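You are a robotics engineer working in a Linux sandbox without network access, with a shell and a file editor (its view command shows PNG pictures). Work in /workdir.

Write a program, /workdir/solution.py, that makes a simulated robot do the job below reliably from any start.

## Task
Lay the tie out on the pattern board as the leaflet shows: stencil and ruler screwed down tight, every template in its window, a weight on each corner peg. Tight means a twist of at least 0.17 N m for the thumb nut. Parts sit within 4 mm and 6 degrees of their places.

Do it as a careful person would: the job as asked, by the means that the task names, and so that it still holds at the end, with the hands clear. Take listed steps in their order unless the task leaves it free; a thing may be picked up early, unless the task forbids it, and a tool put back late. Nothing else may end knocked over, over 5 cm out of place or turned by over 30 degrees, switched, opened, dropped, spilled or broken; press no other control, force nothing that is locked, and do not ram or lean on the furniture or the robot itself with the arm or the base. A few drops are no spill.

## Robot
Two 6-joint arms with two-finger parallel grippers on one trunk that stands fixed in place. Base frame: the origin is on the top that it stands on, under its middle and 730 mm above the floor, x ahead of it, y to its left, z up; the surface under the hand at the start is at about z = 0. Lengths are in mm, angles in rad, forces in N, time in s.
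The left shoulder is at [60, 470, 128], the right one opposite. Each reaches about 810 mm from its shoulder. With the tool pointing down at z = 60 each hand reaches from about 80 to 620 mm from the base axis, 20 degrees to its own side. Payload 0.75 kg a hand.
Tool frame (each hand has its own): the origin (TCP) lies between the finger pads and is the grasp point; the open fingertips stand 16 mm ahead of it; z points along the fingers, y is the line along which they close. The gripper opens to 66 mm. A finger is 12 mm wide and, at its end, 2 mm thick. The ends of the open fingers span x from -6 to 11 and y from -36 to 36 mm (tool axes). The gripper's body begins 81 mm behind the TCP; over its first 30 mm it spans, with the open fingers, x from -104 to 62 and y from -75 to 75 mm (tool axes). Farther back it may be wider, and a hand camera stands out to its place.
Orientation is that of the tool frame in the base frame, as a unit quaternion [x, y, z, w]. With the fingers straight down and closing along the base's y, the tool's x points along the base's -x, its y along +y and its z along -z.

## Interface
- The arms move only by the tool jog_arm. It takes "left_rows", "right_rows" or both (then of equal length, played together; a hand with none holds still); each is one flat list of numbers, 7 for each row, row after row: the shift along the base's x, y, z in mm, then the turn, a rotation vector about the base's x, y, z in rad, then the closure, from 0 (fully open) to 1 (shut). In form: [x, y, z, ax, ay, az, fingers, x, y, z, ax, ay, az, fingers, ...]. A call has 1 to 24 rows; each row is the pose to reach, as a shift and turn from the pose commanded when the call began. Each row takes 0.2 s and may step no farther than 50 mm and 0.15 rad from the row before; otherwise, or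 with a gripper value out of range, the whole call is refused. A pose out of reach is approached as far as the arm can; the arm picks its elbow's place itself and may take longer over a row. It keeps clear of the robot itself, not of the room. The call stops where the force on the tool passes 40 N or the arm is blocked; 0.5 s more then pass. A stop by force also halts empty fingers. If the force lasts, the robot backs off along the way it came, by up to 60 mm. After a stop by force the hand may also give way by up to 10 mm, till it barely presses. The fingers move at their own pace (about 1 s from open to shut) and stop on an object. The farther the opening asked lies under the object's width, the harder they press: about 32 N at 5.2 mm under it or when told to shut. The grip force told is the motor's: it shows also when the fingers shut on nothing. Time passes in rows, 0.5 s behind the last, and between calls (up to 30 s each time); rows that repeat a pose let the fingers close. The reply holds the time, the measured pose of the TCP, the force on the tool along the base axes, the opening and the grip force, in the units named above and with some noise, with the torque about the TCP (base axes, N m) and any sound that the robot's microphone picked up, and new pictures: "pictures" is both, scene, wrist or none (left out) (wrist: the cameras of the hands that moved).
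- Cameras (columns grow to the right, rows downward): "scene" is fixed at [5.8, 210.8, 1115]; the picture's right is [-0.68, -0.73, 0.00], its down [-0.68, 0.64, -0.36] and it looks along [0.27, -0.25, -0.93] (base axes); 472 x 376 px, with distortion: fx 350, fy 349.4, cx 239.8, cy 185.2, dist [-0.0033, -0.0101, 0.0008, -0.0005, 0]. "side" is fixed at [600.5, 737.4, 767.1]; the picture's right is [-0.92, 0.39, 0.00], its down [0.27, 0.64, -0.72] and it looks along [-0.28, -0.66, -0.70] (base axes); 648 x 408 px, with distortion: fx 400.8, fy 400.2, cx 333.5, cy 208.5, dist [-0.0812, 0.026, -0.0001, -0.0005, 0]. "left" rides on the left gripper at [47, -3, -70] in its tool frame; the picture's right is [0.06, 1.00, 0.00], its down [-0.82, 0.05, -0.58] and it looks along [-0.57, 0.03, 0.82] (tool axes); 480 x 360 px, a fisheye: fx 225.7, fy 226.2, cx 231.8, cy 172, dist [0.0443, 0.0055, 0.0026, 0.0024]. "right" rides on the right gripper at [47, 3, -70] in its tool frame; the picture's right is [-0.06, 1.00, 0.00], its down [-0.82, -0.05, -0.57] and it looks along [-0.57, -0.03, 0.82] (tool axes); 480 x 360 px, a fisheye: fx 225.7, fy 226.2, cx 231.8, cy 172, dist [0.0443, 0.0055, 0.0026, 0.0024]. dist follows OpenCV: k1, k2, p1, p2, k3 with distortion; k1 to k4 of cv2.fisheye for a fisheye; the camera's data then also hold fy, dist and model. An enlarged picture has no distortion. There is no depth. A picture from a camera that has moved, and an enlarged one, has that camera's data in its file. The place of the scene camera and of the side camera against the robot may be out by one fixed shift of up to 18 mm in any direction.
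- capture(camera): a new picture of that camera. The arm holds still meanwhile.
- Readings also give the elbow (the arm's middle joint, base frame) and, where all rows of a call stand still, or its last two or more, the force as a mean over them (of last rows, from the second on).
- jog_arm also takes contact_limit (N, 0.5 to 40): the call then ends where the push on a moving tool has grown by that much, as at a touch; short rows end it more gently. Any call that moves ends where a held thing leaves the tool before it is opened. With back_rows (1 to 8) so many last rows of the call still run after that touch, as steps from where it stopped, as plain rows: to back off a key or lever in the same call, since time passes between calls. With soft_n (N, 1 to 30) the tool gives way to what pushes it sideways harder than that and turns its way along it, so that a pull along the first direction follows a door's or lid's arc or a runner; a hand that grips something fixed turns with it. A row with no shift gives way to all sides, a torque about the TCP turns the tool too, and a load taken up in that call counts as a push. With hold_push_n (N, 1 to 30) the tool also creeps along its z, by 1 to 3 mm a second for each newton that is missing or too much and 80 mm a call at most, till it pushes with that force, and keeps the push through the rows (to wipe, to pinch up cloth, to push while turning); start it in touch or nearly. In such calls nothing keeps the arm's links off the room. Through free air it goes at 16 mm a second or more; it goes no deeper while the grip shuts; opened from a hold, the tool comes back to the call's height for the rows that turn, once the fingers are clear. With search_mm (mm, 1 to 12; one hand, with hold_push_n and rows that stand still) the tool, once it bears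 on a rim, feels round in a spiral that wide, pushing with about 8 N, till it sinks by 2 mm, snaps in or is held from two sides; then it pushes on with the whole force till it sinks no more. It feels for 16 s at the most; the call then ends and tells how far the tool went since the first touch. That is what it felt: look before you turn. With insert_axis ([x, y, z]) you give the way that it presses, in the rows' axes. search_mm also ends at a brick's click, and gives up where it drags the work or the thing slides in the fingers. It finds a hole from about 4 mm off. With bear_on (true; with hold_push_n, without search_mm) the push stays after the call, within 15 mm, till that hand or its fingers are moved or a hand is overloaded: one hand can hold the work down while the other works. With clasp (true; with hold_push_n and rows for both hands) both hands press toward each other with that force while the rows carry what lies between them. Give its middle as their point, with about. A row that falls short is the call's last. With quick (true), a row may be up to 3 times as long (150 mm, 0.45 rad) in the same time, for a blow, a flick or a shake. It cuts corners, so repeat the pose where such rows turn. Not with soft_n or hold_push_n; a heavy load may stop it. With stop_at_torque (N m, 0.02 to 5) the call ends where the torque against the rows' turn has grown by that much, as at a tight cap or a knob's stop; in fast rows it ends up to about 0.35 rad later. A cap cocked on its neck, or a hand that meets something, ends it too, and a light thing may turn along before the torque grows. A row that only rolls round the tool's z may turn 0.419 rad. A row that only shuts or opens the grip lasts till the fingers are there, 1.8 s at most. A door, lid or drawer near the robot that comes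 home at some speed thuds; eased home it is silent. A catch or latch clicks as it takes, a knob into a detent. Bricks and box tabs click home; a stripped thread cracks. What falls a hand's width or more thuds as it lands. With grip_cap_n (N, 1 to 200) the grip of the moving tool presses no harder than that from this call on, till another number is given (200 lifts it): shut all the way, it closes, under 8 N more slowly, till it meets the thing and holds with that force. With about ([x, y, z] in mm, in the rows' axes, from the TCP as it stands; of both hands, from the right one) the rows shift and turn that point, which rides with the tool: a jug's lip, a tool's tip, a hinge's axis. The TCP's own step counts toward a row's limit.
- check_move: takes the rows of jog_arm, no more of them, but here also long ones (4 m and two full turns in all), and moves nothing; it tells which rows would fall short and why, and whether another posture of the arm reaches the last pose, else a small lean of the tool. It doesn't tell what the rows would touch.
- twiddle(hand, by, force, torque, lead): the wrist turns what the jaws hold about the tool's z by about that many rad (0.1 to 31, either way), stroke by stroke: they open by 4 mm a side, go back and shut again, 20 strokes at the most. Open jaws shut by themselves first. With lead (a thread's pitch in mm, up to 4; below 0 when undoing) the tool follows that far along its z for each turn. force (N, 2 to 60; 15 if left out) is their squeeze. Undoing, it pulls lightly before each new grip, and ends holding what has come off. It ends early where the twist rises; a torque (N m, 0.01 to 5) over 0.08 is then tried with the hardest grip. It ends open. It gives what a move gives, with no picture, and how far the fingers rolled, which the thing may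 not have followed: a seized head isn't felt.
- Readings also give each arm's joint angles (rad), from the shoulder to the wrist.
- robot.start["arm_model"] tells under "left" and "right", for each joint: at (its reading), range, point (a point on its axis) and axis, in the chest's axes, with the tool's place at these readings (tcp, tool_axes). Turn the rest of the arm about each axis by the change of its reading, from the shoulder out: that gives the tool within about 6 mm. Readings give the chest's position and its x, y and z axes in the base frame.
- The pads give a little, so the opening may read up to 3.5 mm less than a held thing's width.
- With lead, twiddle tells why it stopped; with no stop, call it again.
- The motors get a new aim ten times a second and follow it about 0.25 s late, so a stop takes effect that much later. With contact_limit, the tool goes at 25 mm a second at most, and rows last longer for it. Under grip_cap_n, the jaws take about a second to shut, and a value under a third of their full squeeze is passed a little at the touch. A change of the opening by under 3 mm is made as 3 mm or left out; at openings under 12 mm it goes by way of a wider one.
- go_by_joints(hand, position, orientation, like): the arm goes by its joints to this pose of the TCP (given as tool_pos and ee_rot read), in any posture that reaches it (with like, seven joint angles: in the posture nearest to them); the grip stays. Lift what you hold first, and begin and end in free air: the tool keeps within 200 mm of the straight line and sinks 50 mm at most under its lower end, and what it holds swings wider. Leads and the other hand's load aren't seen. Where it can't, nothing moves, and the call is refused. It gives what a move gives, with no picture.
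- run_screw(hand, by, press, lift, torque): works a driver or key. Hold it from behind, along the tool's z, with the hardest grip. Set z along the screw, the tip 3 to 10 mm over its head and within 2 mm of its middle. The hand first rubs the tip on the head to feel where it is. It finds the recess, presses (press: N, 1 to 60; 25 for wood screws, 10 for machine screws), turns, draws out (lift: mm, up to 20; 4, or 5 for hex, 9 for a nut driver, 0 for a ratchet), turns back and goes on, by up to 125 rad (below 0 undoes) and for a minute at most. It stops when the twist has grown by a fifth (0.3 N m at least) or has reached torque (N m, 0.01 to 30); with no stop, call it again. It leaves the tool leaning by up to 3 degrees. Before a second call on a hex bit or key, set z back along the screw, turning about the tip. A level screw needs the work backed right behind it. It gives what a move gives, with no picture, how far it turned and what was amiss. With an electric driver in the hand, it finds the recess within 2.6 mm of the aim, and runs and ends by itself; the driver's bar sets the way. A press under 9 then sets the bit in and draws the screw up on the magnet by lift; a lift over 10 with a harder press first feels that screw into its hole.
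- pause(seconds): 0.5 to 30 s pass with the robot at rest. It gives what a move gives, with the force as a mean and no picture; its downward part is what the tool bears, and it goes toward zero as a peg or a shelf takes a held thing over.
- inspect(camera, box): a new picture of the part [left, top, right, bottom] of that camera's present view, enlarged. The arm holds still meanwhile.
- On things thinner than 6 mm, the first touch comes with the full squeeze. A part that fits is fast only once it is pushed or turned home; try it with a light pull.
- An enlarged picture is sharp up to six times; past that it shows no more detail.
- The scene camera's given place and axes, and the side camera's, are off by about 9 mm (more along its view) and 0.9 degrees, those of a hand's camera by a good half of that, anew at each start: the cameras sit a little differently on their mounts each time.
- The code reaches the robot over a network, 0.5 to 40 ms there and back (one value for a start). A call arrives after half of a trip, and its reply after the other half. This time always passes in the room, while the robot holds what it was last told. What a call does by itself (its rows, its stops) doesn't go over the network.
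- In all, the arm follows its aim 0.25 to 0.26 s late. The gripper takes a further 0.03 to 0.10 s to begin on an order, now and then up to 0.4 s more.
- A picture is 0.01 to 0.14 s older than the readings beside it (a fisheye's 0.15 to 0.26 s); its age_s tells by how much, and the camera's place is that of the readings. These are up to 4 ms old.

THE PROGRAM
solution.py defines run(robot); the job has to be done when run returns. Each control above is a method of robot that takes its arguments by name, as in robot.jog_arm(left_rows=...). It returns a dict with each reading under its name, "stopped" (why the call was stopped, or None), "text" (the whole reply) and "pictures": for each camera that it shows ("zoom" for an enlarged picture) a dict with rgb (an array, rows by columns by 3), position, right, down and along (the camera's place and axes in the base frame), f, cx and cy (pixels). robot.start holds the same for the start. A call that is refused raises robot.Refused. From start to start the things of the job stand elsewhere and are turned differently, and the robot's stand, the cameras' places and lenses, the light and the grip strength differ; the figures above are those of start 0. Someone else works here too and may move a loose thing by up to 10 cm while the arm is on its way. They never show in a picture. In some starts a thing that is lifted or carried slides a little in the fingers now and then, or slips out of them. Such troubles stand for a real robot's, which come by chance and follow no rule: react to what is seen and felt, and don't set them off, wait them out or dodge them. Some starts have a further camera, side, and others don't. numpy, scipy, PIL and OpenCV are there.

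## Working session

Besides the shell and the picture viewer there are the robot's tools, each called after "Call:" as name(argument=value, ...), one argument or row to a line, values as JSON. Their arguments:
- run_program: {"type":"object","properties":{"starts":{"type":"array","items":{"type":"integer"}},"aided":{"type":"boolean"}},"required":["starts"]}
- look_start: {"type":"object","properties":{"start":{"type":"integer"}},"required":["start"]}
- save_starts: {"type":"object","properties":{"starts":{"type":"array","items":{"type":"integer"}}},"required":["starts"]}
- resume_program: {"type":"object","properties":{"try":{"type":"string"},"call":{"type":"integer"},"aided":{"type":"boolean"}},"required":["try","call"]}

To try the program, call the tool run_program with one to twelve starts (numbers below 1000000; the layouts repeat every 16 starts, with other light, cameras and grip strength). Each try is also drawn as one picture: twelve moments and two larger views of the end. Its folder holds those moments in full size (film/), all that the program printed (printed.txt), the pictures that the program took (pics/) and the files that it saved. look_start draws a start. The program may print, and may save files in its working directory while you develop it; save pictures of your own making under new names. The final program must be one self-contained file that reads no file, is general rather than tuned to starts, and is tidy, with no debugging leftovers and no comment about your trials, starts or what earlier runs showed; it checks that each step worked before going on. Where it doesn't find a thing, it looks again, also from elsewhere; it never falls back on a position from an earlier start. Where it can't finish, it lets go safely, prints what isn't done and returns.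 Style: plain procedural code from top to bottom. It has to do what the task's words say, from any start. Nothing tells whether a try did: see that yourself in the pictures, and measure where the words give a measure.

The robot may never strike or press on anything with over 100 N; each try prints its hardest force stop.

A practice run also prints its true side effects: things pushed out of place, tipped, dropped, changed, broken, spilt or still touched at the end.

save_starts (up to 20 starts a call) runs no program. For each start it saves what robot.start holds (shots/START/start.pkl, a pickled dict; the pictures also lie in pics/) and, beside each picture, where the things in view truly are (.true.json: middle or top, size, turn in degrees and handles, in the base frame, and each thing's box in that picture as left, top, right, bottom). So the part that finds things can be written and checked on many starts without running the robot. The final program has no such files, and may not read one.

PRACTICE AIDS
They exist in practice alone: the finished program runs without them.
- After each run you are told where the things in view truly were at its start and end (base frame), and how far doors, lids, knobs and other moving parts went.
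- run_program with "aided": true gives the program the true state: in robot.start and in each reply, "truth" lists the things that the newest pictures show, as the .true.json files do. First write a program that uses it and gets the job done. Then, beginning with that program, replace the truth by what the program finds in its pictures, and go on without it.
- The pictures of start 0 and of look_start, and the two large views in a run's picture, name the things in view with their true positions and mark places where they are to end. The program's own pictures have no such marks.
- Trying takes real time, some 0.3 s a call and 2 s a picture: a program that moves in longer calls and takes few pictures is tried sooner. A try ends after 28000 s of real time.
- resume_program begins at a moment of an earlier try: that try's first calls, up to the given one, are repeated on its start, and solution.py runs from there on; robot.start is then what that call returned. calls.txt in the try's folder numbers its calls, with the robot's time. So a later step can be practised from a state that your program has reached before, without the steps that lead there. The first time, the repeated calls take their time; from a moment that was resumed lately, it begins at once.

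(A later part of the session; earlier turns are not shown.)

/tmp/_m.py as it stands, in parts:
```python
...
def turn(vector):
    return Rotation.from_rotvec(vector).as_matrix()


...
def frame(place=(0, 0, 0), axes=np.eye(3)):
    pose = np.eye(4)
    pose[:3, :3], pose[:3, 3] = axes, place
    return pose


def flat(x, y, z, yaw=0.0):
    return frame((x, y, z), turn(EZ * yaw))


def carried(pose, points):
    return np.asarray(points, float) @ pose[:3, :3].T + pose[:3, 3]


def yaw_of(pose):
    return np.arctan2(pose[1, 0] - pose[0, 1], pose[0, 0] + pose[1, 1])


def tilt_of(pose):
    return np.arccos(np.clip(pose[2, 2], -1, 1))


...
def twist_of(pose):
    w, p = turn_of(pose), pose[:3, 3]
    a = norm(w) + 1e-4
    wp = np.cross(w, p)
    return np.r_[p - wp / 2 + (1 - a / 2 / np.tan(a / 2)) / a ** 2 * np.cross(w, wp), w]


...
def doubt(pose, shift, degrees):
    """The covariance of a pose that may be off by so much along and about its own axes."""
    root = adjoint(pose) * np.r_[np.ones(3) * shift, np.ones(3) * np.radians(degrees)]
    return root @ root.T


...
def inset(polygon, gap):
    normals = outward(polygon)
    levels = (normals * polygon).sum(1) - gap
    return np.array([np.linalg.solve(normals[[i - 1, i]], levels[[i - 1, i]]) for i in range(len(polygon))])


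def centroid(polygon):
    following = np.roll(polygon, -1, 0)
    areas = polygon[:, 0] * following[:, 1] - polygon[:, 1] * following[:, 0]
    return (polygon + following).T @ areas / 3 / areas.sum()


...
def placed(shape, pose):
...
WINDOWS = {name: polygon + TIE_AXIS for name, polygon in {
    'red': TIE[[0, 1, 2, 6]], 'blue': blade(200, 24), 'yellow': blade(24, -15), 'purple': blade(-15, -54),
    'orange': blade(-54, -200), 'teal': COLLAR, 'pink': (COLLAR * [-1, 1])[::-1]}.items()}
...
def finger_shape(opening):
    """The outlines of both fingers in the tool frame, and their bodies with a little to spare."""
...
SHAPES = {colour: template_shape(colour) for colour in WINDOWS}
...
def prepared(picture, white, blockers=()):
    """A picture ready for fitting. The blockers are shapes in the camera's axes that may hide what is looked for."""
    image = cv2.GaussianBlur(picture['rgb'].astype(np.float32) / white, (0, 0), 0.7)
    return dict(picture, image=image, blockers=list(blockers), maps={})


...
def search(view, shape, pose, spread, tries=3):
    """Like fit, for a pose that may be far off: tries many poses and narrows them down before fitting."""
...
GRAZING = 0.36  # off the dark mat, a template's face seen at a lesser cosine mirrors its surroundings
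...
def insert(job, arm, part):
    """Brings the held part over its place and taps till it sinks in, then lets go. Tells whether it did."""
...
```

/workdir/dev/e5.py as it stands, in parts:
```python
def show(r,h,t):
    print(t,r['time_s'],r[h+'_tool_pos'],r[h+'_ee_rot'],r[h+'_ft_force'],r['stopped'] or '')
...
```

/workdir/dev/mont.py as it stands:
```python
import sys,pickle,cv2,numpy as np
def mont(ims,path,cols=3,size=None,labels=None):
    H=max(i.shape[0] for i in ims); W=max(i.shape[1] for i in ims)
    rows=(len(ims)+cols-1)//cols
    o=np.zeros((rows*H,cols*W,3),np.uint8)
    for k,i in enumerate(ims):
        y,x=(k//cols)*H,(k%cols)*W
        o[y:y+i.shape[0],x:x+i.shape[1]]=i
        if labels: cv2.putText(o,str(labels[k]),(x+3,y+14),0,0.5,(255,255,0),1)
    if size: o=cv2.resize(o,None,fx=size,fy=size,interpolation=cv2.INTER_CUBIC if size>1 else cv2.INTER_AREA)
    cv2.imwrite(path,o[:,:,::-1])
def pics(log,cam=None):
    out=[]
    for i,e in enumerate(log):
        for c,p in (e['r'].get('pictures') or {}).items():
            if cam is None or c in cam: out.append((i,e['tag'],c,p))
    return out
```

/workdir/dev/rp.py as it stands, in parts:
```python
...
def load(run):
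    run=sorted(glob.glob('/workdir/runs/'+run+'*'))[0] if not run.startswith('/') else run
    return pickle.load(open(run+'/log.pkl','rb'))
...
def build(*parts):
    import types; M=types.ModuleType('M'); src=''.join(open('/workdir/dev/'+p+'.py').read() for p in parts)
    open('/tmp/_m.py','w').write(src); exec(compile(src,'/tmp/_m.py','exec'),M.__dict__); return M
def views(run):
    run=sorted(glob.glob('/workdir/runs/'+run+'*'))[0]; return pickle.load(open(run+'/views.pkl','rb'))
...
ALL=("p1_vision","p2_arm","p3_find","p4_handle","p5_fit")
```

```bash
cd /workdir; python3 - <<'E'
import pickle,json,glob
L=pickle.load(open('runs/024_start0/log.pkl','rb'))
seen={}
for e in L[-200:]:
    for t in (e['r'] or {}).get('truth') or []: seen[t['name'],tuple(t['centre'][:2])]=t
for t in seen.values(): print(t)
print()
for t in L[0]['r']['truth']: print(t)
E
ls runs; cat dev/dv.py
```

```text
{'name': 'pattern board', 'centre': [394.0, -10.0, 28.0], 'size': [380.0, 220.0, 37.0], 'yaw': -90.0, 'tilt': 0, 'foot_top_z': [9.0, 46.0]}
{'name': 'tie stencil', 'centre': [394.0, -10.0, 37.0], 'size': [240.0, 176.0, 24.0], 'yaw': -90.0, 'tilt': 0, 'foot_top_z': [25.0, 49.0]}
{'name': 'guide ruler', 'centre': [332.0, -9.0, 31.0], 'size': [240.0, 45.0, 5.0], 'yaw': -90.0, 'tilt': 0, 'foot_top_z': [29.0, 34.0]}
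{'name': 'knot template', 'centre': [416.0, 73.0, 37.0], 'size': [35.0, 41.0, 24.0], 'yaw': -89.0, 'tilt': 0, 'foot_top_z': [25.0, 49.0]}
{'name': 'upper blade template', 'centre': [417.0, 29.0, 37.0], 'size': [48.0, 35.0, 24.0], 'yaw': -90.0, 'tilt': 0, 'foot_top_z': [25.0, 49.0]}
{'name': 'middle blade template', 'centre': [417.0, -9.0, 37.0], 'size': [57.0, 46.0, 24.0], 'yaw': -90.0, 'tilt': 0, 'foot_top_z': [25.0, 49.0]}
{'name': 'lower blade template', 'centre': [419.0, -46.0, 41.0], 'size': [61.0, 58.0, 24.0], 'yaw': -89.0, 'tilt': 14, 'foot_top_z': [20.0, 62.0]}
{'name': 'tip template', 'centre': [416.0, -82.0, 37.0], 'size': [60.0, 60.0, 24.0], 'yaw': -89.0, 'tilt': 0, 'foot_top_z': [25.0, 49.0]}
{'name': 'collar template', 'centre': [377.0, 69.0, 41.0], 'size': [44.0, 33.0, 24.0], 'yaw': -90.0, 'tilt': 1, 'foot_top_z': [28.0, 53.0]}
{'name': 'collar template', 'centre': [452.0, 72.0, 37.0], 'size': [44.0, 33.0, 24.0], 'yaw': -89.0, 'tilt': 0, 'foot_top_z': [25.0, 49.0]}
{'name': 'pattern weight', 'centre': [228.0, 175.0, 20.0], 'size': [50.0, 50.0, 5.0], 'yaw': -90.0, 'tilt': 0, 'foot_top_z': [17.0, 22.0]}
{'name': 'pattern weight', 'centre': [228.0, -195.0, 20.0], 'size': [50.0, 50.0, 5.0], 'yaw': -90.0, 'tilt': 0, 'foot_top_z': [17.0, 22.0]}
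{'name': 'pattern weight', 'centre': [228.0, -285.0, 68.0], 'size': [50.0, 50.0, 5.0], 'yaw': -90.0, 'tilt': 0, 'foot_top_z': [65.0, 70.0]}
{'name': 'pattern weight', 'centre': [228.0, -375.0, 20.0], 'size': [50.0, 50.0, 5.0], 'yaw': -90.0, 'tilt': 0, 'foot_top_z': [17.0, 22.0]}
{'name': 'thumb nut', 'centre': [331.0, 85.0, 41.0], 'size': [25.0, 25.0, 15.0], 'yaw': -24.0, 'tilt': 0, 'foot_top_z': [34.0, 49.0]}
{'name': 'thumb nut', 'centre': [331.0, -105.0, 41.0], 'size': [25.0, 25.0, 15.0], 'yaw': -57.0, 'tilt': 0, 'foot_top_z': [34.0, 49.0]}
{'name': 'collar template', 'centre': [378.0, 69.0, 40.0], 'size': [44.0, 33.0, 24.0], 'yaw': -90.0, 'tilt': 1, 'foot_top_z': [28.0, 53.0]}
{'name': 'collar template', 'centre': [377.0, 68.0, 44.0], 'size': [44.0, 33.0, 24.0], 'yaw': -89.0, 'tilt': 1, 'foot_top_z': [32.0, 56.0]}
{'name': 'collar template', 'centre': [376.0, 68.0, 44.0], 'size': [44.0, 33.0, 24.0], 'yaw': -89.0, 'tilt': 1, 'foot_top_z': [32.0, 57.0]}
{'name': 'collar template', 'centre': [378.0, 70.0, 37.0], 'size': [44.0, 33.0, 24.0], 'yaw': -90.0, 'tilt': 1, 'foot_top_z': [25.0, 49.0]}
{'name': 'collar template', 'centre': [378.0, 68.0, 43.0], 'size': [44.0, 33.0, 24.0], 'yaw': -90.0, 'tilt': 1, 'foot_top_z': [30.0, 55.0]}
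{'name': 'collar template', 'centre': [376.0, 69.0, 42.0], 'size': [44.0, 33.0, 24.0], 'yaw': -90.0, 'tilt': 1, 'foot_top_z': [30.0, 54.0]}
{'name': 'collar template', 'centre': [380.0, 72.0, 47.0], 'size': [44.0, 33.0, 24.0], 'yaw': -90.0, 'tilt': 0, 'foot_top_z': [35.0, 59.0]}
{'name': 'collar template', 'centre': [382.0, 72.0, 53.0], 'size': [44.0, 33.0, 24.0], 'yaw': -90.0, 'tilt': 1, 'foot_top_z': [41.0, 66.0]}
{'name': 'collar template', 'centre': [381.0, 71.0, 46.0], 'size': [44.0, 33.0, 24.0], 'yaw': -89.0, 'tilt': 0, 'foot_top_z': [34.0, 59.0]}
{'name': 'collar template', 'centre': [380.0, 71.0, 42.0], 'size': [44.0, 33.0, 24.0], 'yaw': -90.0, 'tilt': 1, 'foot_top_z': [30.0, 54.0]}
{'name': 'collar template', 'centre': [379.0, 72.0, 45.0], 'size': [44.0, 33.0, 24.0], 'yaw': -90.0, 'tilt': 1, 'foot_top_z': [33.0, 57.0]}
{'name': 'collar template', 'centre': [379.0, 70.0, 37.0], 'size': [44.0, 33.0, 24.0], 'yaw': -90.0, 'tilt': 0, 'foot_top_z': [25.0, 49.0]}
{'name': 'collar template', 'centre': [380.0, 70.0, 38.0], 'size': [44.0, 33.0, 24.0], 'yaw': -90.0, 'tilt': 0, 'foot_top_z': [26.0, 50.0]}
{'name': 'collar template', 'centre': [379.0, 71.0, 37.0], 'size': [44.0, 33.0, 24.0], 'yaw': -90.0, 'tilt': 0, 'foot_top_z': [25.0, 49.0]}
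{'name': 'pattern weight', 'centre': [229.0, 175.0, 20.0], 'size': [50.0, 50.0, 5.0], 'yaw': -91.0, 'tilt': 0, 'foot_top_z': [17.0, 22.0]}
{'name': 'pattern weight', 'centre': [229.0, 176.0, 43.0], 'size': [50.0, 50.0, 5.0], 'yaw': -90.0, 'tilt': 0, 'foot_top_z': [40.0, 46.0]}
{'name': 'pattern weight', 'centre': [228.0, 178.0, 66.0], 'size': [50.0, 50.0, 5.0], 'yaw': -90.0, 'tilt': 1, 'foot_top_z': [63.0, 69.0]}
{'name': 'pattern weight', 'centre': [467.0, 150.0, 69.0], 'size': [50.0, 50.0, 5.0], 'yaw': -95.0, 'tilt': 1, 'foot_top_z': [66.0, 71.0]}
{'name': 'pattern weight', 'centre': [467.0, 149.0, 53.0], 'size': [50.0, 50.0, 5.0], 'yaw': -95.0, 'tilt': 0, 'foot_top_z': [51.0, 56.0]}
{'name': 'pattern weight', 'centre': [470.0, 147.0, 41.0], 'size': [50.0, 50.0, 5.0], 'yaw': -95.0, 'tilt': 0, 'foot_top_z': [38.0, 43.0]}
{'name': 'pattern weight', 'centre': [469.0, 146.0, 41.0], 'size': [50.0, 50.0, 5.0], 'yaw': -95.0, 'tilt': 1, 'foot_top_z': [38.0, 43.0]}
{'name': 'pattern weight', 'centre': [468.0, 148.0, 37.0], 'size': [50.0, 50.0, 5.0], 'yaw': -95.0, 'tilt': 1, 'foot_top_z': [34.0, 40.0]}
{'name': 'pattern weight', 'centre': [469.0, 147.0, 28.0], 'size': [50.0, 50.0, 5.0], 'yaw': -95.0, 'tilt': 0, 'foot_top_z': [25.0, 30.0]}
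{'name': 'middle blade template', 'centre': [418.0, -8.0, 37.0], 'size': [57.0, 46.0, 24.0], 'yaw': -89.0, 'tilt': 0, 'foot_top_z': [25.0, 49.0]}
{'name': 'lower blade template', 'centre': [418.0, -46.0, 37.0], 'size': [61.0, 58.0, 24.0], 'yaw': -89.0, 'tilt': 0, 'foot_top_z': [25.0, 49.0]}
{'name': 'pattern weight', 'centre': [468.0, 147.0, 28.0], 'size': [50.0, 50.0, 5.0], 'yaw': -95.0, 'tilt': 0, 'foot_top_z': [25.0, 30.0]}
{'name': 'pattern weight', 'centre': [227.0, -194.0, 20.0], 'size': [50.0, 50.0, 5.0], 'yaw': -90.0, 'tilt': 0, 'foot_top_z': [17.0, 22.0]}
{'name': 'pattern weight', 'centre': [227.0, -195.0, 65.0], 'size': [50.0, 50.0, 5.0], 'yaw': -90.0, 'tilt': 0, 'foot_top_z': [62.0, 68.0]}
{'name': 'pattern weight', 'centre': [467.0, -171.0, 67.0], 'size': [50.0, 50.0, 5.0], 'yaw': -53.0, 'tilt': 0, 'foot_top_z': [65.0, 70.0]}
{'name': 'pattern weight', 'centre': [469.0, -169.0, 33.0], 'size': [50.0, 50.0, 5.0], 'yaw': -53.0, 'tilt': 1, 'foot_top_z': [30.0, 36.0]}
{'name': 'pattern weight', 'centre': [471.0, -167.0, 43.0], 'size': [50.0, 50.0, 5.0], 'yaw': -53.0, 'tilt': 0, 'foot_top_z': [41.0, 46.0]}
{'name': 'pattern weight', 'centre': [471.0, -168.0, 41.0], 'size': [50.0, 50.0, 5.0], 'yaw': -53.0, 'tilt': 0, 'foot_top_z': [38.0, 43.0]}
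{'name': 'pattern weight', 'centre': [470.0, -168.0, 28.0], 'size': [50.0, 50.0, 5.0], 'yaw': -53.0, 'tilt': 0, 'foot_top_z': [25.0, 31.0]}
{'name': 'pattern weight', 'centre': [469.0, -168.0, 28.0], 'size': [50.0, 50.0, 5.0], 'yaw': -53.0, 'tilt': 0, 'foot_top_z': [25.0, 30.0]}
{'name': 'pattern weight', 'centre': [143.0, 0.0, 68.0], 'size': [50.0, 50.0, 5.0], 'yaw': -142.0, 'tilt': 0, 'foot_top_z': [65.0, 70.0]}
{'name': 'pattern weight', 'centre': [147.0, -1.0, 16.0], 'size': [50.0, 50.0, 5.0], 'yaw': -142.0, 'tilt': 0, 'foot_top_z': [13.0, 18.0]}
{'name': 'pattern weight', 'centre': [146.0, -3.0, 9.0], 'size': [50.0, 50.0, 5.0], 'yaw': -143.0, 'tilt': 1, 'foot_top_z': [6.0, 12.0]}
{'name': 'pattern weight', 'centre': [147.0, -2.0, 3.0], 'size': [50.0, 50.0, 5.0], 'yaw': -143.0, 'tilt': 0, 'foot_top_z': [0.0, 5.0]}
{'name': 'pattern weight', 'centre': [146.0, -2.0, 3.0], 'size': [50.0, 50.0, 5.0], 'yaw': -143.0, 'tilt': 0, 'foot_top_z': [0.0, 5.0]}
{'name': 'pattern weight', 'centre': [148.0, -2.0, 3.0], 'size': [50.0, 50.0, 5.0], 'yaw': -143.0, 'tilt': 0, 'foot_top_z': [0.0, 5.0]}
{'name': 'pattern weight', 'centre': [148.0, 0.0, 25.0], 'size': [50.0, 50.0, 5.0], 'yaw': -143.0, 'tilt': 0, 'foot_top_z': [22.0, 28.0]}
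{'name': 'pattern weight', 'centre': [148.0, 1.0, 66.0], 'size': [50.0, 50.0, 5.0], 'yaw': -143.0, 'tilt': 1, 'foot_top_z': [63.0, 69.0]}
{'name': 'pattern weight', 'centre': [322.0, 148.0, 66.0], 'size': [50.0, 50.0, 5.0], 'yaw': 173.0, 'tilt': 0, 'foot_top_z': [63.0, 69.0]}
{'name': 'pattern weight', 'centre': [321.0, 147.0, 53.0], 'size': [50.0, 50.0, 5.0], 'yaw': 173.0, 'tilt': 1, 'foot_top_z': [51.0, 56.0]}
{'name': 'pattern weight', 'centre': [320.0, 148.0, 45.0], 'size': [50.0, 50.0, 5.0], 'yaw': 173.0, 'tilt': 1, 'foot_top_z': [43.0, 48.0]}
{'name': 'pattern weight', 'centre': [319.0, 150.0, 39.0], 'size': [50.0, 50.0, 5.0], 'yaw': 173.0, 'tilt': 2, 'foot_top_z': [35.0, 42.0]}
{'name': 'pattern weight', 'centre': [319.0, 149.0, 28.0], 'size': [50.0, 50.0, 5.0], 'yaw': 173.0, 'tilt': 0, 'foot_top_z': [25.0, 30.0]}
{'name': 'pattern weight', 'centre': [319.0, 148.0, 28.0], 'size': [50.0, 50.0, 5.0], 'yaw': 173.0, 'tilt': 1, 'foot_top_z': [25.0, 31.0]}
{'name': 'pattern weight', 'centre': [228.0, -376.0, 20.0], 'size': [50.0, 50.0, 5.0], 'yaw': -90.0, 'tilt': 0, 'foot_top_z': [17.0, 22.0]}
{'name': 'pattern weight', 'centre': [227.0, -376.0, 20.0], 'size': [50.0, 50.0, 5.0], 'yaw': -88.0, 'tilt': 0, 'foot_top_z': [17.0, 22.0]}
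{'name': 'pattern weight', 'centre': [227.0, -375.0, 65.0], 'size': [50.0, 50.0, 5.0], 'yaw': -88.0, 'tilt': 0, 'foot_top_z': [62.0, 67.0]}
{'name': 'pattern weight', 'centre': [318.0, -167.0, 53.0], 'size': [50.0, 50.0, 5.0], 'yaw': -69.0, 'tilt': 0, 'foot_top_z': [50.0, 55.0]}
{'name': 'pattern weight', 'centre': [320.0, -168.0, 42.0], 'size': [50.0, 50.0, 5.0], 'yaw': -68.0, 'tilt': 0, 'foot_top_z': [39.0, 44.0]}
{'name': 'pattern weight', 'centre': [320.0, -169.0, 28.0], 'size': [50.0, 50.0, 5.0], 'yaw': -68.0, 'tilt': 0, 'foot_top_z': [25.0, 30.0]}
{'name': 'pattern weight', 'centre': [319.0, -169.0, 36.0], 'size': [50.0, 50.0, 5.0], 'yaw': -68.0, 'tilt': 1, 'foot_top_z': [33.0, 39.0]}

{'name': 'pattern board', 'centre': [395.0, -10.0, 28.0], 'size': [380.0, 220.0, 37.0], 'yaw': -90.0, 'tilt': 0, 'foot_top_z': [9.0, 46.0]}
{'name': 'tie stencil', 'centre': [427.0, 365.0, 21.0], 'size': [240.0, 176.0, 24.0], 'yaw': -124.0, 'tilt': 0, 'foot_top_z': [9.0, 33.0]}
{'name': 'guide ruler', 'centre': [230.0, -10.0, 20.0], 'size': [240.0, 45.0, 5.0], 'yaw': -90.0, 'tilt': 0, 'foot_top_z': [17.0, 22.0]}
{'name': 'knot template', 'centre': [510.0, -437.0, 21.0], 'size': [35.0, 41.0, 24.0], 'yaw': -137.0, 'tilt': 0, 'foot_top_z': [9.0, 33.0]}
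{'name': 'upper blade template', 'centre': [452.0, -275.0, 21.0], 'size': [48.0, 35.0, 24.0], 'yaw': -176.0, 'tilt': 0, 'foot_top_z': [9.0, 33.0]}
{'name': 'middle blade template', 'centre': [303.0, -459.0, 19.0], 'size': [57.0, 46.0, 24.0], 'yaw': 18.0, 'tilt': 17, 'foot_top_z': [-2.0, 40.0]}
{'name': 'lower blade template', 'centre': [310.0, -260.0, 21.0], 'size': [61.0, 58.0, 24.0], 'yaw': -100.0, 'tilt': 0, 'foot_top_z': [9.0, 33.0]}
{'name': 'tip template', 'centre': [408.0, -424.0, 21.0], 'size': [60.0, 60.0, 24.0], 'yaw': -114.0, 'tilt': 0, 'foot_top_z': [9.0, 33.0]}
{'name': 'collar template', 'centre': [474.0, -335.0, 21.0], 'size': [44.0, 33.0, 24.0], 'yaw': -110.0, 'tilt': 0, 'foot_top_z': [9.0, 33.0]}
{'name': 'collar template', 'centre': [391.0, -265.0, 21.0], 'size': [44.0, 33.0, 24.0], 'yaw': -75.0, 'tilt': 0, 'foot_top_z': [9.0, 33.0]}
{'name': 'pattern weight', 'centre': [228.0, 175.0, 20.0], 'size': [50.0, 50.0, 5.0], 'yaw': -90.0, 'tilt': 0, 'foot_top_z': [17.0, 22.0]}
{'name': 'pattern weight', 'centre': [228.0, -195.0, 20.0], 'size': [50.0, 50.0, 5.0], 'yaw': -90.0, 'tilt': 0, 'foot_top_z': [17.0, 22.0]}
{'name': 'pattern weight', 'centre': [228.0, -285.0, 20.0], 'size': [50.0, 50.0, 5.0], 'yaw': -90.0, 'tilt': 0, 'foot_top_z': [17.0, 22.0]}
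{'name': 'pattern weight', 'centre': [228.0, -375.0, 20.0], 'size': [50.0, 50.0, 5.0], 'yaw': -90.0, 'tilt': 0, 'foot_top_z': [17.0, 22.0]}
{'name': 'thumb nut', 'centre': [106.0, 351.0, 8.0], 'size': [25.0, 25.0, 15.0], 'yaw': -86.0, 'tilt': 0, 'foot_top_z': [0.0, 15.0]}
{'name': 'thumb nut', 'centre': [212.0, 418.0, 17.0], 'size': [25.0, 25.0, 15.0], 'yaw': -103.0, 'tilt': 0, 'foot_top_z': [9.0, 24.0]}
002_start2
003_start0
004_start0
005_start3
006_start12
006_start4
006_start8
007_start4
007_start9
008_start0
009_start0
009_start7
010_start0
011_start0
011_start5
012_start13
012_start17
012_start2
012_start7
013_start0
014_start0
015_start0
016_start0
017_start3
018_start3
019_start3
020_start3
021_start3
022_start3
022_start8
023_start0
023_start7
024_start0
024_start14
024_start2
024_start7
import sys,pickle,time; sys.path.insert(0,'/workdir/dev')
from mont import *
np.set_printoptions(suppress=True,precision=2,linewidth=170)
def tool_pose(st,h):
    from scipy.spatial.transform import Rotation
    T=np.eye(4); T[:3,:3]=Rotation.from_quat(st[h+'_ee_rot']).as_matrix(); T[:3,3]=st[h+'_tool_pos']; return T
def show(M,view,items,s=1):
    im=cv2.resize(view['rgb'],None,fx=s,fy=s,interpolation=cv2.INTER_CUBIC) if s!=1 else view['rgb'].copy()
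    for k,(shape,T) in enumerate(items):
        ln=M.outline(view,shape,T)
        for u,r in zip(ln['pixel'],ln['rim']|ln['printed']):
            x,y=((u+.5)*s-.5).round().astype(int); im[y:y+2,x:x+2]=[(255,0,0),(0,255,255),(255,255,0),(0,0,255)][k%4] if r else (255,0,255)
    return im
```

```bash
cd /workdir
cat > dev/t53.py <<'E'
import sys; sys.path.insert(0,'/workdir/dev')
from rp import *
from numpy.linalg import inv,norm
M=build(*ALL)
NAME={'red':'knot','blue':'upper','yellow':'middle','purple':'lower','orange':'tip','teal':'collar','pink':'collar'}
D=[]
for run in sys.argv[1:]:
    L=load(run); V=views(run)
    for k,v in enumerate(V):
        if v['opening']>14 or not v['fits'] or L[v['i']]['name']!='inspect': continue
        f=v['fits'][0]
        if not f[0] or f[0][0] not in NAME: continue
        kind=f[0][0]; d=dict(run=run,i=v['i'],kind=kind,pic=L[v['i']]['r']['pictures']['zoom'],v={a:v[a] for a in ('eye','mount','opening','white','pose','hand')},prior=f[1],truth=None,wide=None)
        p=V[k-1]
        if p['i']==v['i']-1 and p['fits'] and p['fits'][0][0]==['stencil']:
            s=max(p['fits'],key=lambda f:f[5]); d['stencil']=s[2]; d['wide']=list(L[p['i']]['r']['pictures'].values())[0]
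            tr=L[p['i']]['r'].get('truth') or []
            st=[t for t in tr if 'stencil' in t['name']]; c=(v['eye']@f[1])[:3,3]
            tt=sorted([t for t in tr if NAME[kind] in t['name']],key=lambda t:norm(np.array(t['centre'])-c))
            if st and tt: d['truth']=(st[0],tt[0])
        # first measure after a pick?
        d['first']=not(D and D[-1]['run']==run and D[-1]['kind']==kind and all((L[j]['r'] or {}).get(v['hand']+'_gripper_width',0)<15 for j in range(D[-1]['i'],v['i'])))
        d['pick']=v['mount']@f[1] if d['first'] else D[-1]['pick']
        D.append(d)
pickle.dump(D,open('dev/holds.pkl','wb')); print(len(D),sum(d['truth'] is not None for d in D),sum(d['first'] for d in D))
E
python3 dev/t53.py 021_start3 022_start3 022_start8 023_start0 023_start7 024_start0 024_start14 024_start7
cat > dev/t54.py <<'E'
import sys; sys.path.insert(0,'/workdir/dev')
from rp import *
from numpy.linalg import inv,norm
M=build(*ALL)
D=pickle.load(open('dev/holds.pkl','rb'))
ims=[];lab=[]
for d in [d for d in D if d['first']][int(sys.argv[1]):int(sys.argv[1])+24]:
    ims.append(cv2.imdecode(d['pic']['rgb'],1)[:400]); lab.append('%s %d'%(d['run'],d['i']))
mont(ims,'v/a1.png',6,0.7,lab)
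E
python3 dev/t54.py 0; cat dev/mont.py
```

```text
69 55 43
import sys,pickle,cv2,numpy as np
def mont(ims,path,cols=3,size=None,labels=None):
    H=max(i.shape[0] for i in ims); W=max(i.shape[1] for i in ims)
    rows=(len(ims)+cols-1)//cols
    o=np.zeros((rows*H,cols*W,3),np.uint8)
    for k,i in enumerate(ims):
        y,x=(k//cols)*H,(k%cols)*W
        o[y:y+i.shape[0],x:x+i.shape[1]]=i
        if labels: cv2.putText(o,str(labels[k]),(x+3,y+14),0,0.5,(255,255,0),1)
    if size: o=cv2.resize(o,None,fx=size,fy=size,interpolation=cv2.INTER_CUBIC if size>1 else cv2.INTER_AREA)
    cv2.imwrite(path,o[:,:,::-1])
def pics(log,cam=None):
    out=[]
    for i,e in enumerate(log):
        for c,p in (e['r'].get('pictures') or {}).items():
            if cam is None or c in cam: out.append((i,e['tag'],c,p))
    return out
```

View /workdir/v/a1.png

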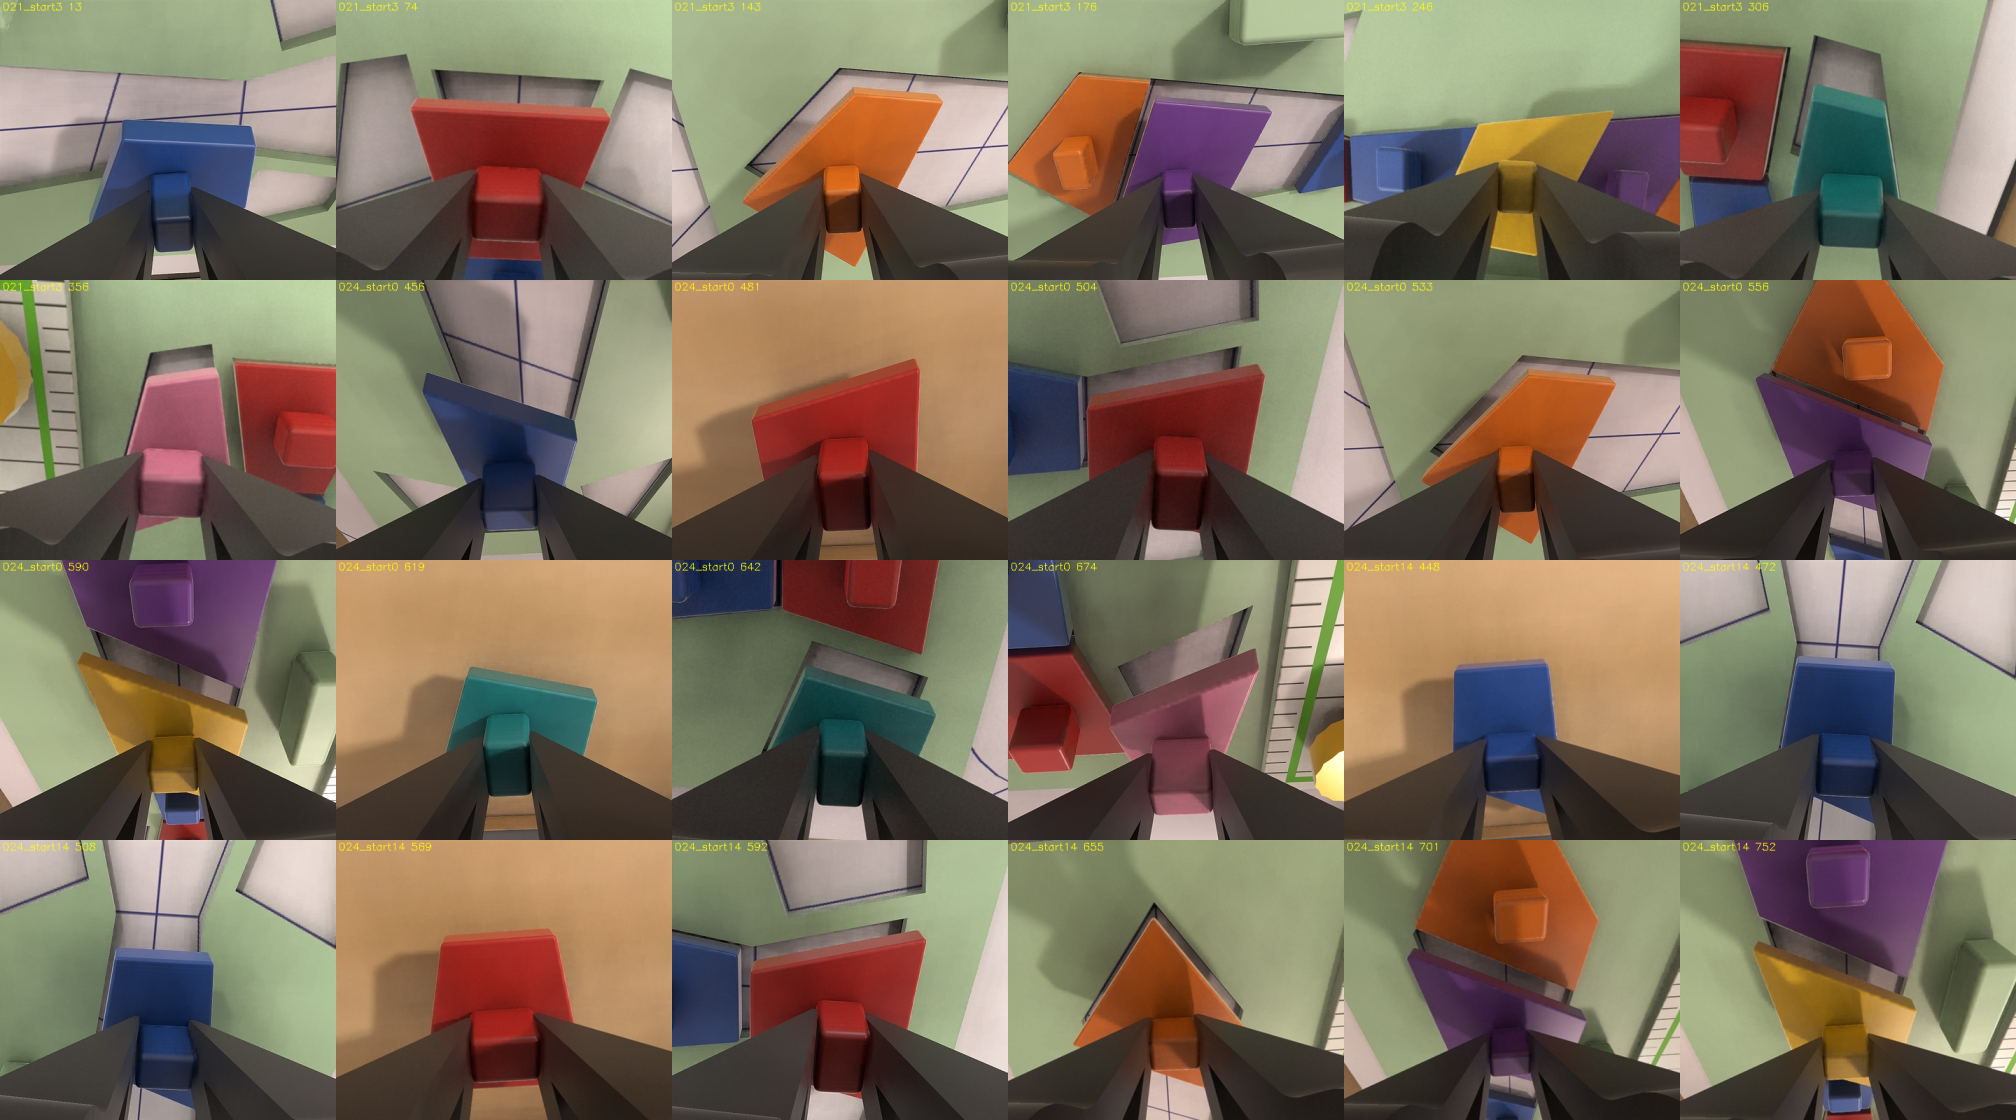

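```bash
cd /workdir; cat > dev/t55.py <<'E'
import sys; sys.path.insert(0,'/workdir/dev')
from rp import *
from numpy.linalg import inv,norm
M=build(*ALL)
D=pickle.load(open('dev/holds.pkl','rb'))
def view_of(d,key='pic'):
    v=d['v']; p=dict(d[key],rgb=cv2.imdecode(d[key]['rgb'],1))
    return dict(M.prepared(p,v['white'],[M.placed(M.finger_shape(v['opening']),inv(v['mount']))]),eye=v['eye'])
def centre(kind):
    w=M.inset(M.WINDOWS[kind],0.44)-M.centroid(M.WINDOWS[kind]); return np.r_[(w.min(0)+w.max(0))/2,12]
def err(d,P,S=None):
    st,t=d['truth']; S=d['stencil'] if S is None else S
    Ts=M.flat(st['centre'][0],st['centre'][1],24.8,np.radians(st['yaw']+90))
    true=M.carried(inv(Ts),t['centre']); rel=inv(S)@P
    e=M.carried(rel,centre(d['kind']))-true
    tool=inv(S)@inv(d['v']['mount']); yaw=M.yaw_of(tool@M.DOWN)
    return np.r_[M.turn(M.EZ*-yaw)@e,np.degrees(M.tilt_of(rel)),t['tilt']]
if __name__=='__main__':
  ims=[];lab=[];E=[]
  for d in D:
    w=view_of(d); mount=d['v']['mount']; P=inv(mount)@d['pick']
    spread=M.doubt(inv(mount)@M.frame((M.PAD_X,0,M.TIP-5)),(2.5,.7,2.5),(1,5,1))
    f=M.search(w,M.SHAPES[d['kind']],P,spread)
    g=inv(mount)@M.frame((M.PAD_X,0,M.TIP-5)); tw=M.twist_of(inv(g)@f['pose']@inv(P)@g); tw[3:]*=57.3
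    e=err(d,f['pose']) if d['truth'] else None
    if e is not None: E.append(e)
    print(d['run'][2:],d['i'],d['kind'],int(d['first']),'%.2f %.2f'%(f['share'],f['merit']),tw.round(1),'' if e is None else e.round(1))
    ims.append(show(M,w,[(M.SHAPES[d['kind']],f['pose'])])[:400]); lab.append('%s %d'%(d['run'],d['i']))
  E=np.array(E); print(E.mean(0),E.std(0))
  pickle.dump((ims,lab),open('/tmp/ims.pkl','wb'))
E
python3 dev/t55.py
```

```text
1_start3 13 blue 1 0.97 0.56 [-1.1  1.4  5.3  0.6 -2.  -0. ] [ 2.7 -0.4 -3.6  1.6  0. ]
1_start3 74 red 1 1.00 0.47 [ 0.9  0.  -0.1 -1.3 -1.2 -0.4] [ 0.8  0.7 -0.9  0.3  2. ]
1_start3 143 orange 1 0.91 0.42 [-2.   0.4  3.6 -1.4 -1.2  0.4] [ 2.3 -0.7 -3.3  2.6  1. ]
1_start3 176 purple 1 0.81 0.51 [-0.4  0.1  0.5 -0.7  0.5 -0. ] [ 0.3 -0.3 -0.6  0.8  0. ]
1_start3 246 yellow 1 0.97 0.72 [ 0.8  0.3  0.3 -0.3 -2.4  0.4] [ 1.3  0.2 -0.1  3.6  2. ]
1_start3 306 teal 1 0.77 0.52 [ 0.2  0.1  1.8  0.3  3.3 -0.1] [ 1.5 -0.  -1.6  2.6  1. ]
1_start3 356 pink 1 1.00 0.53 [ 0.2  0.3 -1.4 -0.3  3.6 -0.3] [0.1 0.3 1.1 4.7 2. ]
4_start0 456 blue 1 0.92 0.57 [-0.7  0.3  1.1 -0.2  0.5  0.5] [-0.1 -0.7 -0.7  0.6  0. ]
4_start0 481 red 1 0.76 0.35 [-0.7  0.2  0.  -0.2 -8.5  1.1] 
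4_start0 504 red 1 0.56 0.32 [ 0.6  0.1 -0.8  0.1  0.4 -0.2] [ 1.3 -0.3  0.2  0.4  0. ]
4_start0 533 orange 1 0.91 0.53 [-2.   0.1  2.8 -0.7 -0.5  0.4] [ 1.1 -0.8 -2.4  0.7  0. ]
4_start0 556 purple 1 0.88 0.30 [-4.7  0.4  6.1  0.   7.1  1.8] [ 4.4  1.1 -2.2  7.2  0. ]
4_start0 590 yellow 1 0.55 0.38 [ 0.1  0.3  1.1 -0.4 -1.3  0.2] [ 0.6 -0.8 -1.3  1.5  0. ]
4_start0 619 teal 1 1.00 0.58 [-0.1  0.4  4.8  0.  -0.8  0.2] 
4_start0 642 teal 1 1.00 0.52 [-1.2  0.1  2.2 -3.4  3.4 -1.2] [ 1.6 -0.8 -2.8  4.7  0. ]
4_start0 674 pink 1 1.00 0.41 [ 0.7  0.5 -0.1  1.  -4.3  1.4] [ 2.9 -2.6  3.2  4.2  1. ]
4_start0 715 pink 0 0.47 0.24 [ 0.1  0.3  0.7  0.2 -1.4  1.4] [ 0.6 -0.2 -0.7  1.7  1. ]
4_start14 448 blue 1 0.96 0.52 [-2.5  0.3  2.5  0.4  5.6  0. ] 
4_start14 472 blue 1 0.89 0.54 [ 0.2  0.3  0.2  0.9 -1.4  0. ] [ 0.3  0.2 -0.4  2.   0. ]
4_start14 508 blue 1 1.00 0.60 [-2.9  0.4  0.  -0.3  1.6 -0.6] [ 0.6 -1.2 -1.   1.2  3. ]
4_start14 569 red 1 1.00 0.42 [-2.1  0.1 -1.1 -0.8  7.6 -0.1] 
4_start14 592 red 1 0.74 0.40 [  0.    0.3  -1.3   0.5 -10.    0.8] [ 1.  -0.3  2.1  9.9  0. ]
4_start14 620 red 0 0.76 0.39 [  0.2   0.2  -1.7   0.3 -10.6   0.7] [-0.1 -0.5  1.4 10.   1. ]
4_start14 655 orange 1 1.00 0.77 [-0.4  0.1  1.4  0.  -1.5  0.4] [ 0.6  1.1 -0.3  1.6  1. ]
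4_start14 701 purple 1 0.67 0.26 [-4.6 -1.2  7.7  0.7  1.   0.1] [ 5.7  0.4 -5.4  1.2  0. ]
4_start14 752 yellow 1 0.75 0.30 [-3.9 -0.6  7.3  0.1  0.8  0.1] [ 4.7  0.4 -4.5  1.1  0. ]
4_start14 807 teal 1 1.00 0.74 [ 0.6  0.2  0.7  1.1 -2.1 -0.7] 
4_start14 829 teal 1 1.00 0.62 [-2.   1.1  3.4 -1.   3.5 -0.2] [ 1.7  1.3 -3.9  3.8  0. ]
4_start14 857 pink 1 0.84 0.37 [-4.5 -0.6  4.3 -1.8  8.2 -1.4] 
4_start14 882 pink 1 0.77 0.44 [ 0.5  0.2  2.4  0.8 -0.7  0.2] [-0.1 -0.2  0.9  1.2  0. ]
4_start14 907 pink 0 0.77 0.48 [ 0.6  0.1  2.  -0.6 -1.1 -0.3] [-0.7 -0.4  0.3  0.8  0. ]
4_start14 935 pink 0 0.91 0.51 [ 0.6  0.1  2.  -0.6 -1.2 -0.2] [-0.8 -0.3  0.9  1.4  0. ]
4_start14 964 pink 0 0.91 0.51 [ 0.5  0.1  2.2 -0.4 -1.1 -0.2] [-0.6 -0.4  0.9  0.8  0. ]
4_start14 1000 pink 0 0.71 0.43 [ 0.7  0.   1.9 -0.6 -1.4 -0.2] [-1.1 -0.3  0.4  2.3  1. ]
4_start14 1031 pink 0 0.75 0.39 [-0.2  0.5  3.1 -1.  -8.3 -0.9] 
4_start14 1050 pink 1 0.91 0.48 [-1.   0.1  1.6 -1.7  1.8 -0.4] [ 0.7 -0.6 -1.2  2.1  0. ]
4_start7 474 blue 1 0.62 0.40 [-1.1  0.4  1.6 -0.2  0.3  0.2] 
4_start7 496 blue 1 1.00 0.67 [-0.7  0.5  2.5 -1.1  1.7 -0.3] [ 0.8  1.  -1.7  1.5  0. ]
4_start7 522 red 1 0.72 0.42 [-0.4  0.3  1.  -0.7 -7.5  0.3] 
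4_start7 547 red 1 0.69 0.38 [ 0.3  0.1  0.4 -1.3 -1.3 -0.2] [-0.1  0.5  0.1  1.8  0. ]
4_start7 586 orange 1 0.90 0.66 [-1.2  0.5  3.7 -0.1 -1.7  0.3] [ 1.5 -0.5 -2.   1.5  0. ]
4_start7 610 purple 1 0.66 0.22 [-5.3  0.3  5.2 -2.4 -3.6 -1.8] [ 4.1  1.1 -1.8  4.4  4. ]
4_start7 652 purple 0 0.59 0.22 [-5.4  0.2  5.4 -1.5 -2.8 -1.6] [ 4.1  0.5 -1.6  4.7  8. ]
4_start7 685 purple 0 0.56 0.18 [-5.5  0.1  5.3 -1.3 -3.8 -1.2] [ 5.4  0.2 -1.8  5.2  9. ]
4_start7 719 purple 0 0.59 0.23 [-5.4  0.   5.5 -1.6 -3.2 -1.6] [ 4.1 -0.3 -3.1  5.5  9. ]
4_start7 756 purple 0 0.59 0.25 [-6.6 -0.9  9.1 -0.8 -0.4 -0.8] [ 5.2 -0.9 -5.9  6.7  8. ]
4_start7 801 purple 0 0.94 0.50 [-1.3  0.5  1.8  0.1 -1.4 -0.6] 
4_start7 820 purple 1 0.72 0.26 [-3.6  0.2  3.8 -0.7 -1.2 -0.2] [ 6.9 -0.1 -1.   1.4  0. ]
4_start7 850 purple 0 0.80 0.37 [-5.3 -0.6  7.9  1.2  4.1  1. ] [ 7.3 -1.  -5.9  4.   0. ]
4_start7 889 purple 0 0.73 0.32 [-5.3 -0.5  7.9  1.6  4.4  1. ] [ 5.8 -0.  -6.   3.5  1. ]
4_start7 926 yellow 1 0.58 0.31 [ 0.3  0.3  1.2 -0.6 -1.8 -0.3] [ 1.2 -0.4 -0.7  1.7  0. ]
4_start7 951 teal 1 1.00 0.57 [-1.   0.1  2.5 -1.8  0.9 -0.1] 
4_start7 974 teal 1 0.87 0.50 [-0.7  0.5  2.4 -1.   1.5 -0.4] [ 1.1 -0.6 -1.9  1.7  0. ]
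4_start7 1009 teal 0 0.91 0.47 [-0.7  0.5  2.3 -1.   1.  -0.5] [ 0.4 -0.1 -1.4  6.5  6. ]
4_start7 1034 teal 0 0.67 0.39 [-0.4  0.5  1.6 -0.7 -0.8 -1. ] [ 0.6 -0.1 -2.1  7.   6. ]
4_start7 1074 teal 0 1.00 0.54 [-0.8  0.5  2.5 -1.   1.7 -0.4] [ 0.8 -1.1 -0.4  7.   6. ]
4_start7 1106 teal 0 0.98 0.48 [-0.3  0.5  1.8 -1.  -0.2 -0.6] [ 0.6  0.  -1.3  7.   6. ]
4_start7 1142 teal 0 1.00 0.52 [-0.8  0.5  2.4 -1.1  1.6 -0.3] 
4_start7 1164 teal 1 1.00 0.57 [ 0.2  0.2  0.7  0.6 -1.1 -0.2] [ 0.9 -0.2  0.8  1.6  1. ]
4_start7 1190 teal 0 1.00 0.57 [ 0.2  0.1  0.8 -1.1 -1.4 -0.3] [ 0.5 -0.5 -0.2  1.   0. ]
4_start7 1227 teal 0 0.98 0.52 [ 0.1  0.2  1.   0.5 -1.7 -0.1] [-0.  -0.4 -0.4  7.   8. ]
4_start7 1260 teal 0 1.00 0.58 [ 0.2  0.2  0.8  0.1 -1.9 -0.1] [ 0.4 -0.5  0.6  6.3  7. ]
4_start7 1286 teal 0 1.00 0.55 [ 0.3  0.2  0.7  0.4 -2.2 -0.2] [ 0.4 -0.8 -0.5  6.2  7. ]
4_start7 1315 teal 0 0.70 0.41 [ 0.4  0.3 -2.9  0.6 -8.9 -0.3] 
4_start7 1337 teal 1 1.00 0.52 [-0.4  0.4  2.1 -1.  -0.5 -0.4] [ 0.6 -0.8  1.3  1.3  0. ]
4_start7 1360 teal 0 1.00 0.52 [-0.4  0.4  2.  -1.  -0.8 -0.5] [-0.2  0.1 -0.8  1.1  1. ]
4_start7 1390 teal 0 0.92 0.45 [-0.4  0.4  2.1 -1.1 -0.6 -0.6] [-0.2 -0.8 -0.3  1.6  0. ]
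4_start7 1418 pink 1 0.85 0.35 [-1.9  0.8 -4.1  1.5 10.   0. ] 
4_start7 1446 pink 1 0.95 0.40 [-2.8  1.   1.7  1.2  6.9  0.3] [ 2.8  1.1 -1.4  6.8  0. ]
[ 1.61 -0.19 -1.17  3.29  1.87] [2.04 0.69 1.95 2.53 2.86]
```

```bash
cd /workdir; cat > dev/t56.py <<'E'
from t55 import *
ims=[];lab=[]
for d in D:
    if (d['run'][4:],d['i']) in (('start14',701),('start3',13),('start14',592),('start0',533),('start7',496),('start14',752)):
        w=view_of(d); P=inv(d['v']['mount'])@d['pick']
        im=show(M,w,[(M.SHAPES[d['kind']],P)],2)
        ims.append(im[150:800,100:860]); lab.append('%s %d'%(d['run'],d['i']))
mont(ims,'v/a1.png',3,None,lab)
E
cd dev; sed -i "s#open('dev/holds.pkl'#open('/workdir/dev/holds.pkl'#" t55.py; cd ..; PYTHONPATH=dev python3 dev/t56.py
```

```text
Traceback (most recent call last):
  File "/workdir/dev/t56.py", line 1, in <module>
    from t55 import *
  File "/workdir/dev/t55.py", line 2, in <module>
    from rp import *
  File "/workdir/dev/rp.py", line 2, in <module>
    from dv import *
  File "/workdir/dev/dv.py", line 2, in <module>
    from mont import *
  File "/workdir/dev/mont.py", line 1, in <module>
    import sys,pickle,cv2,numpy as np
ModuleNotFoundError: No module named 'cv2'
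```

```bash
cd /workdir; echo $PYTHONPATH; python3 dev/t56.py && echo ok
```

```text
ok
```

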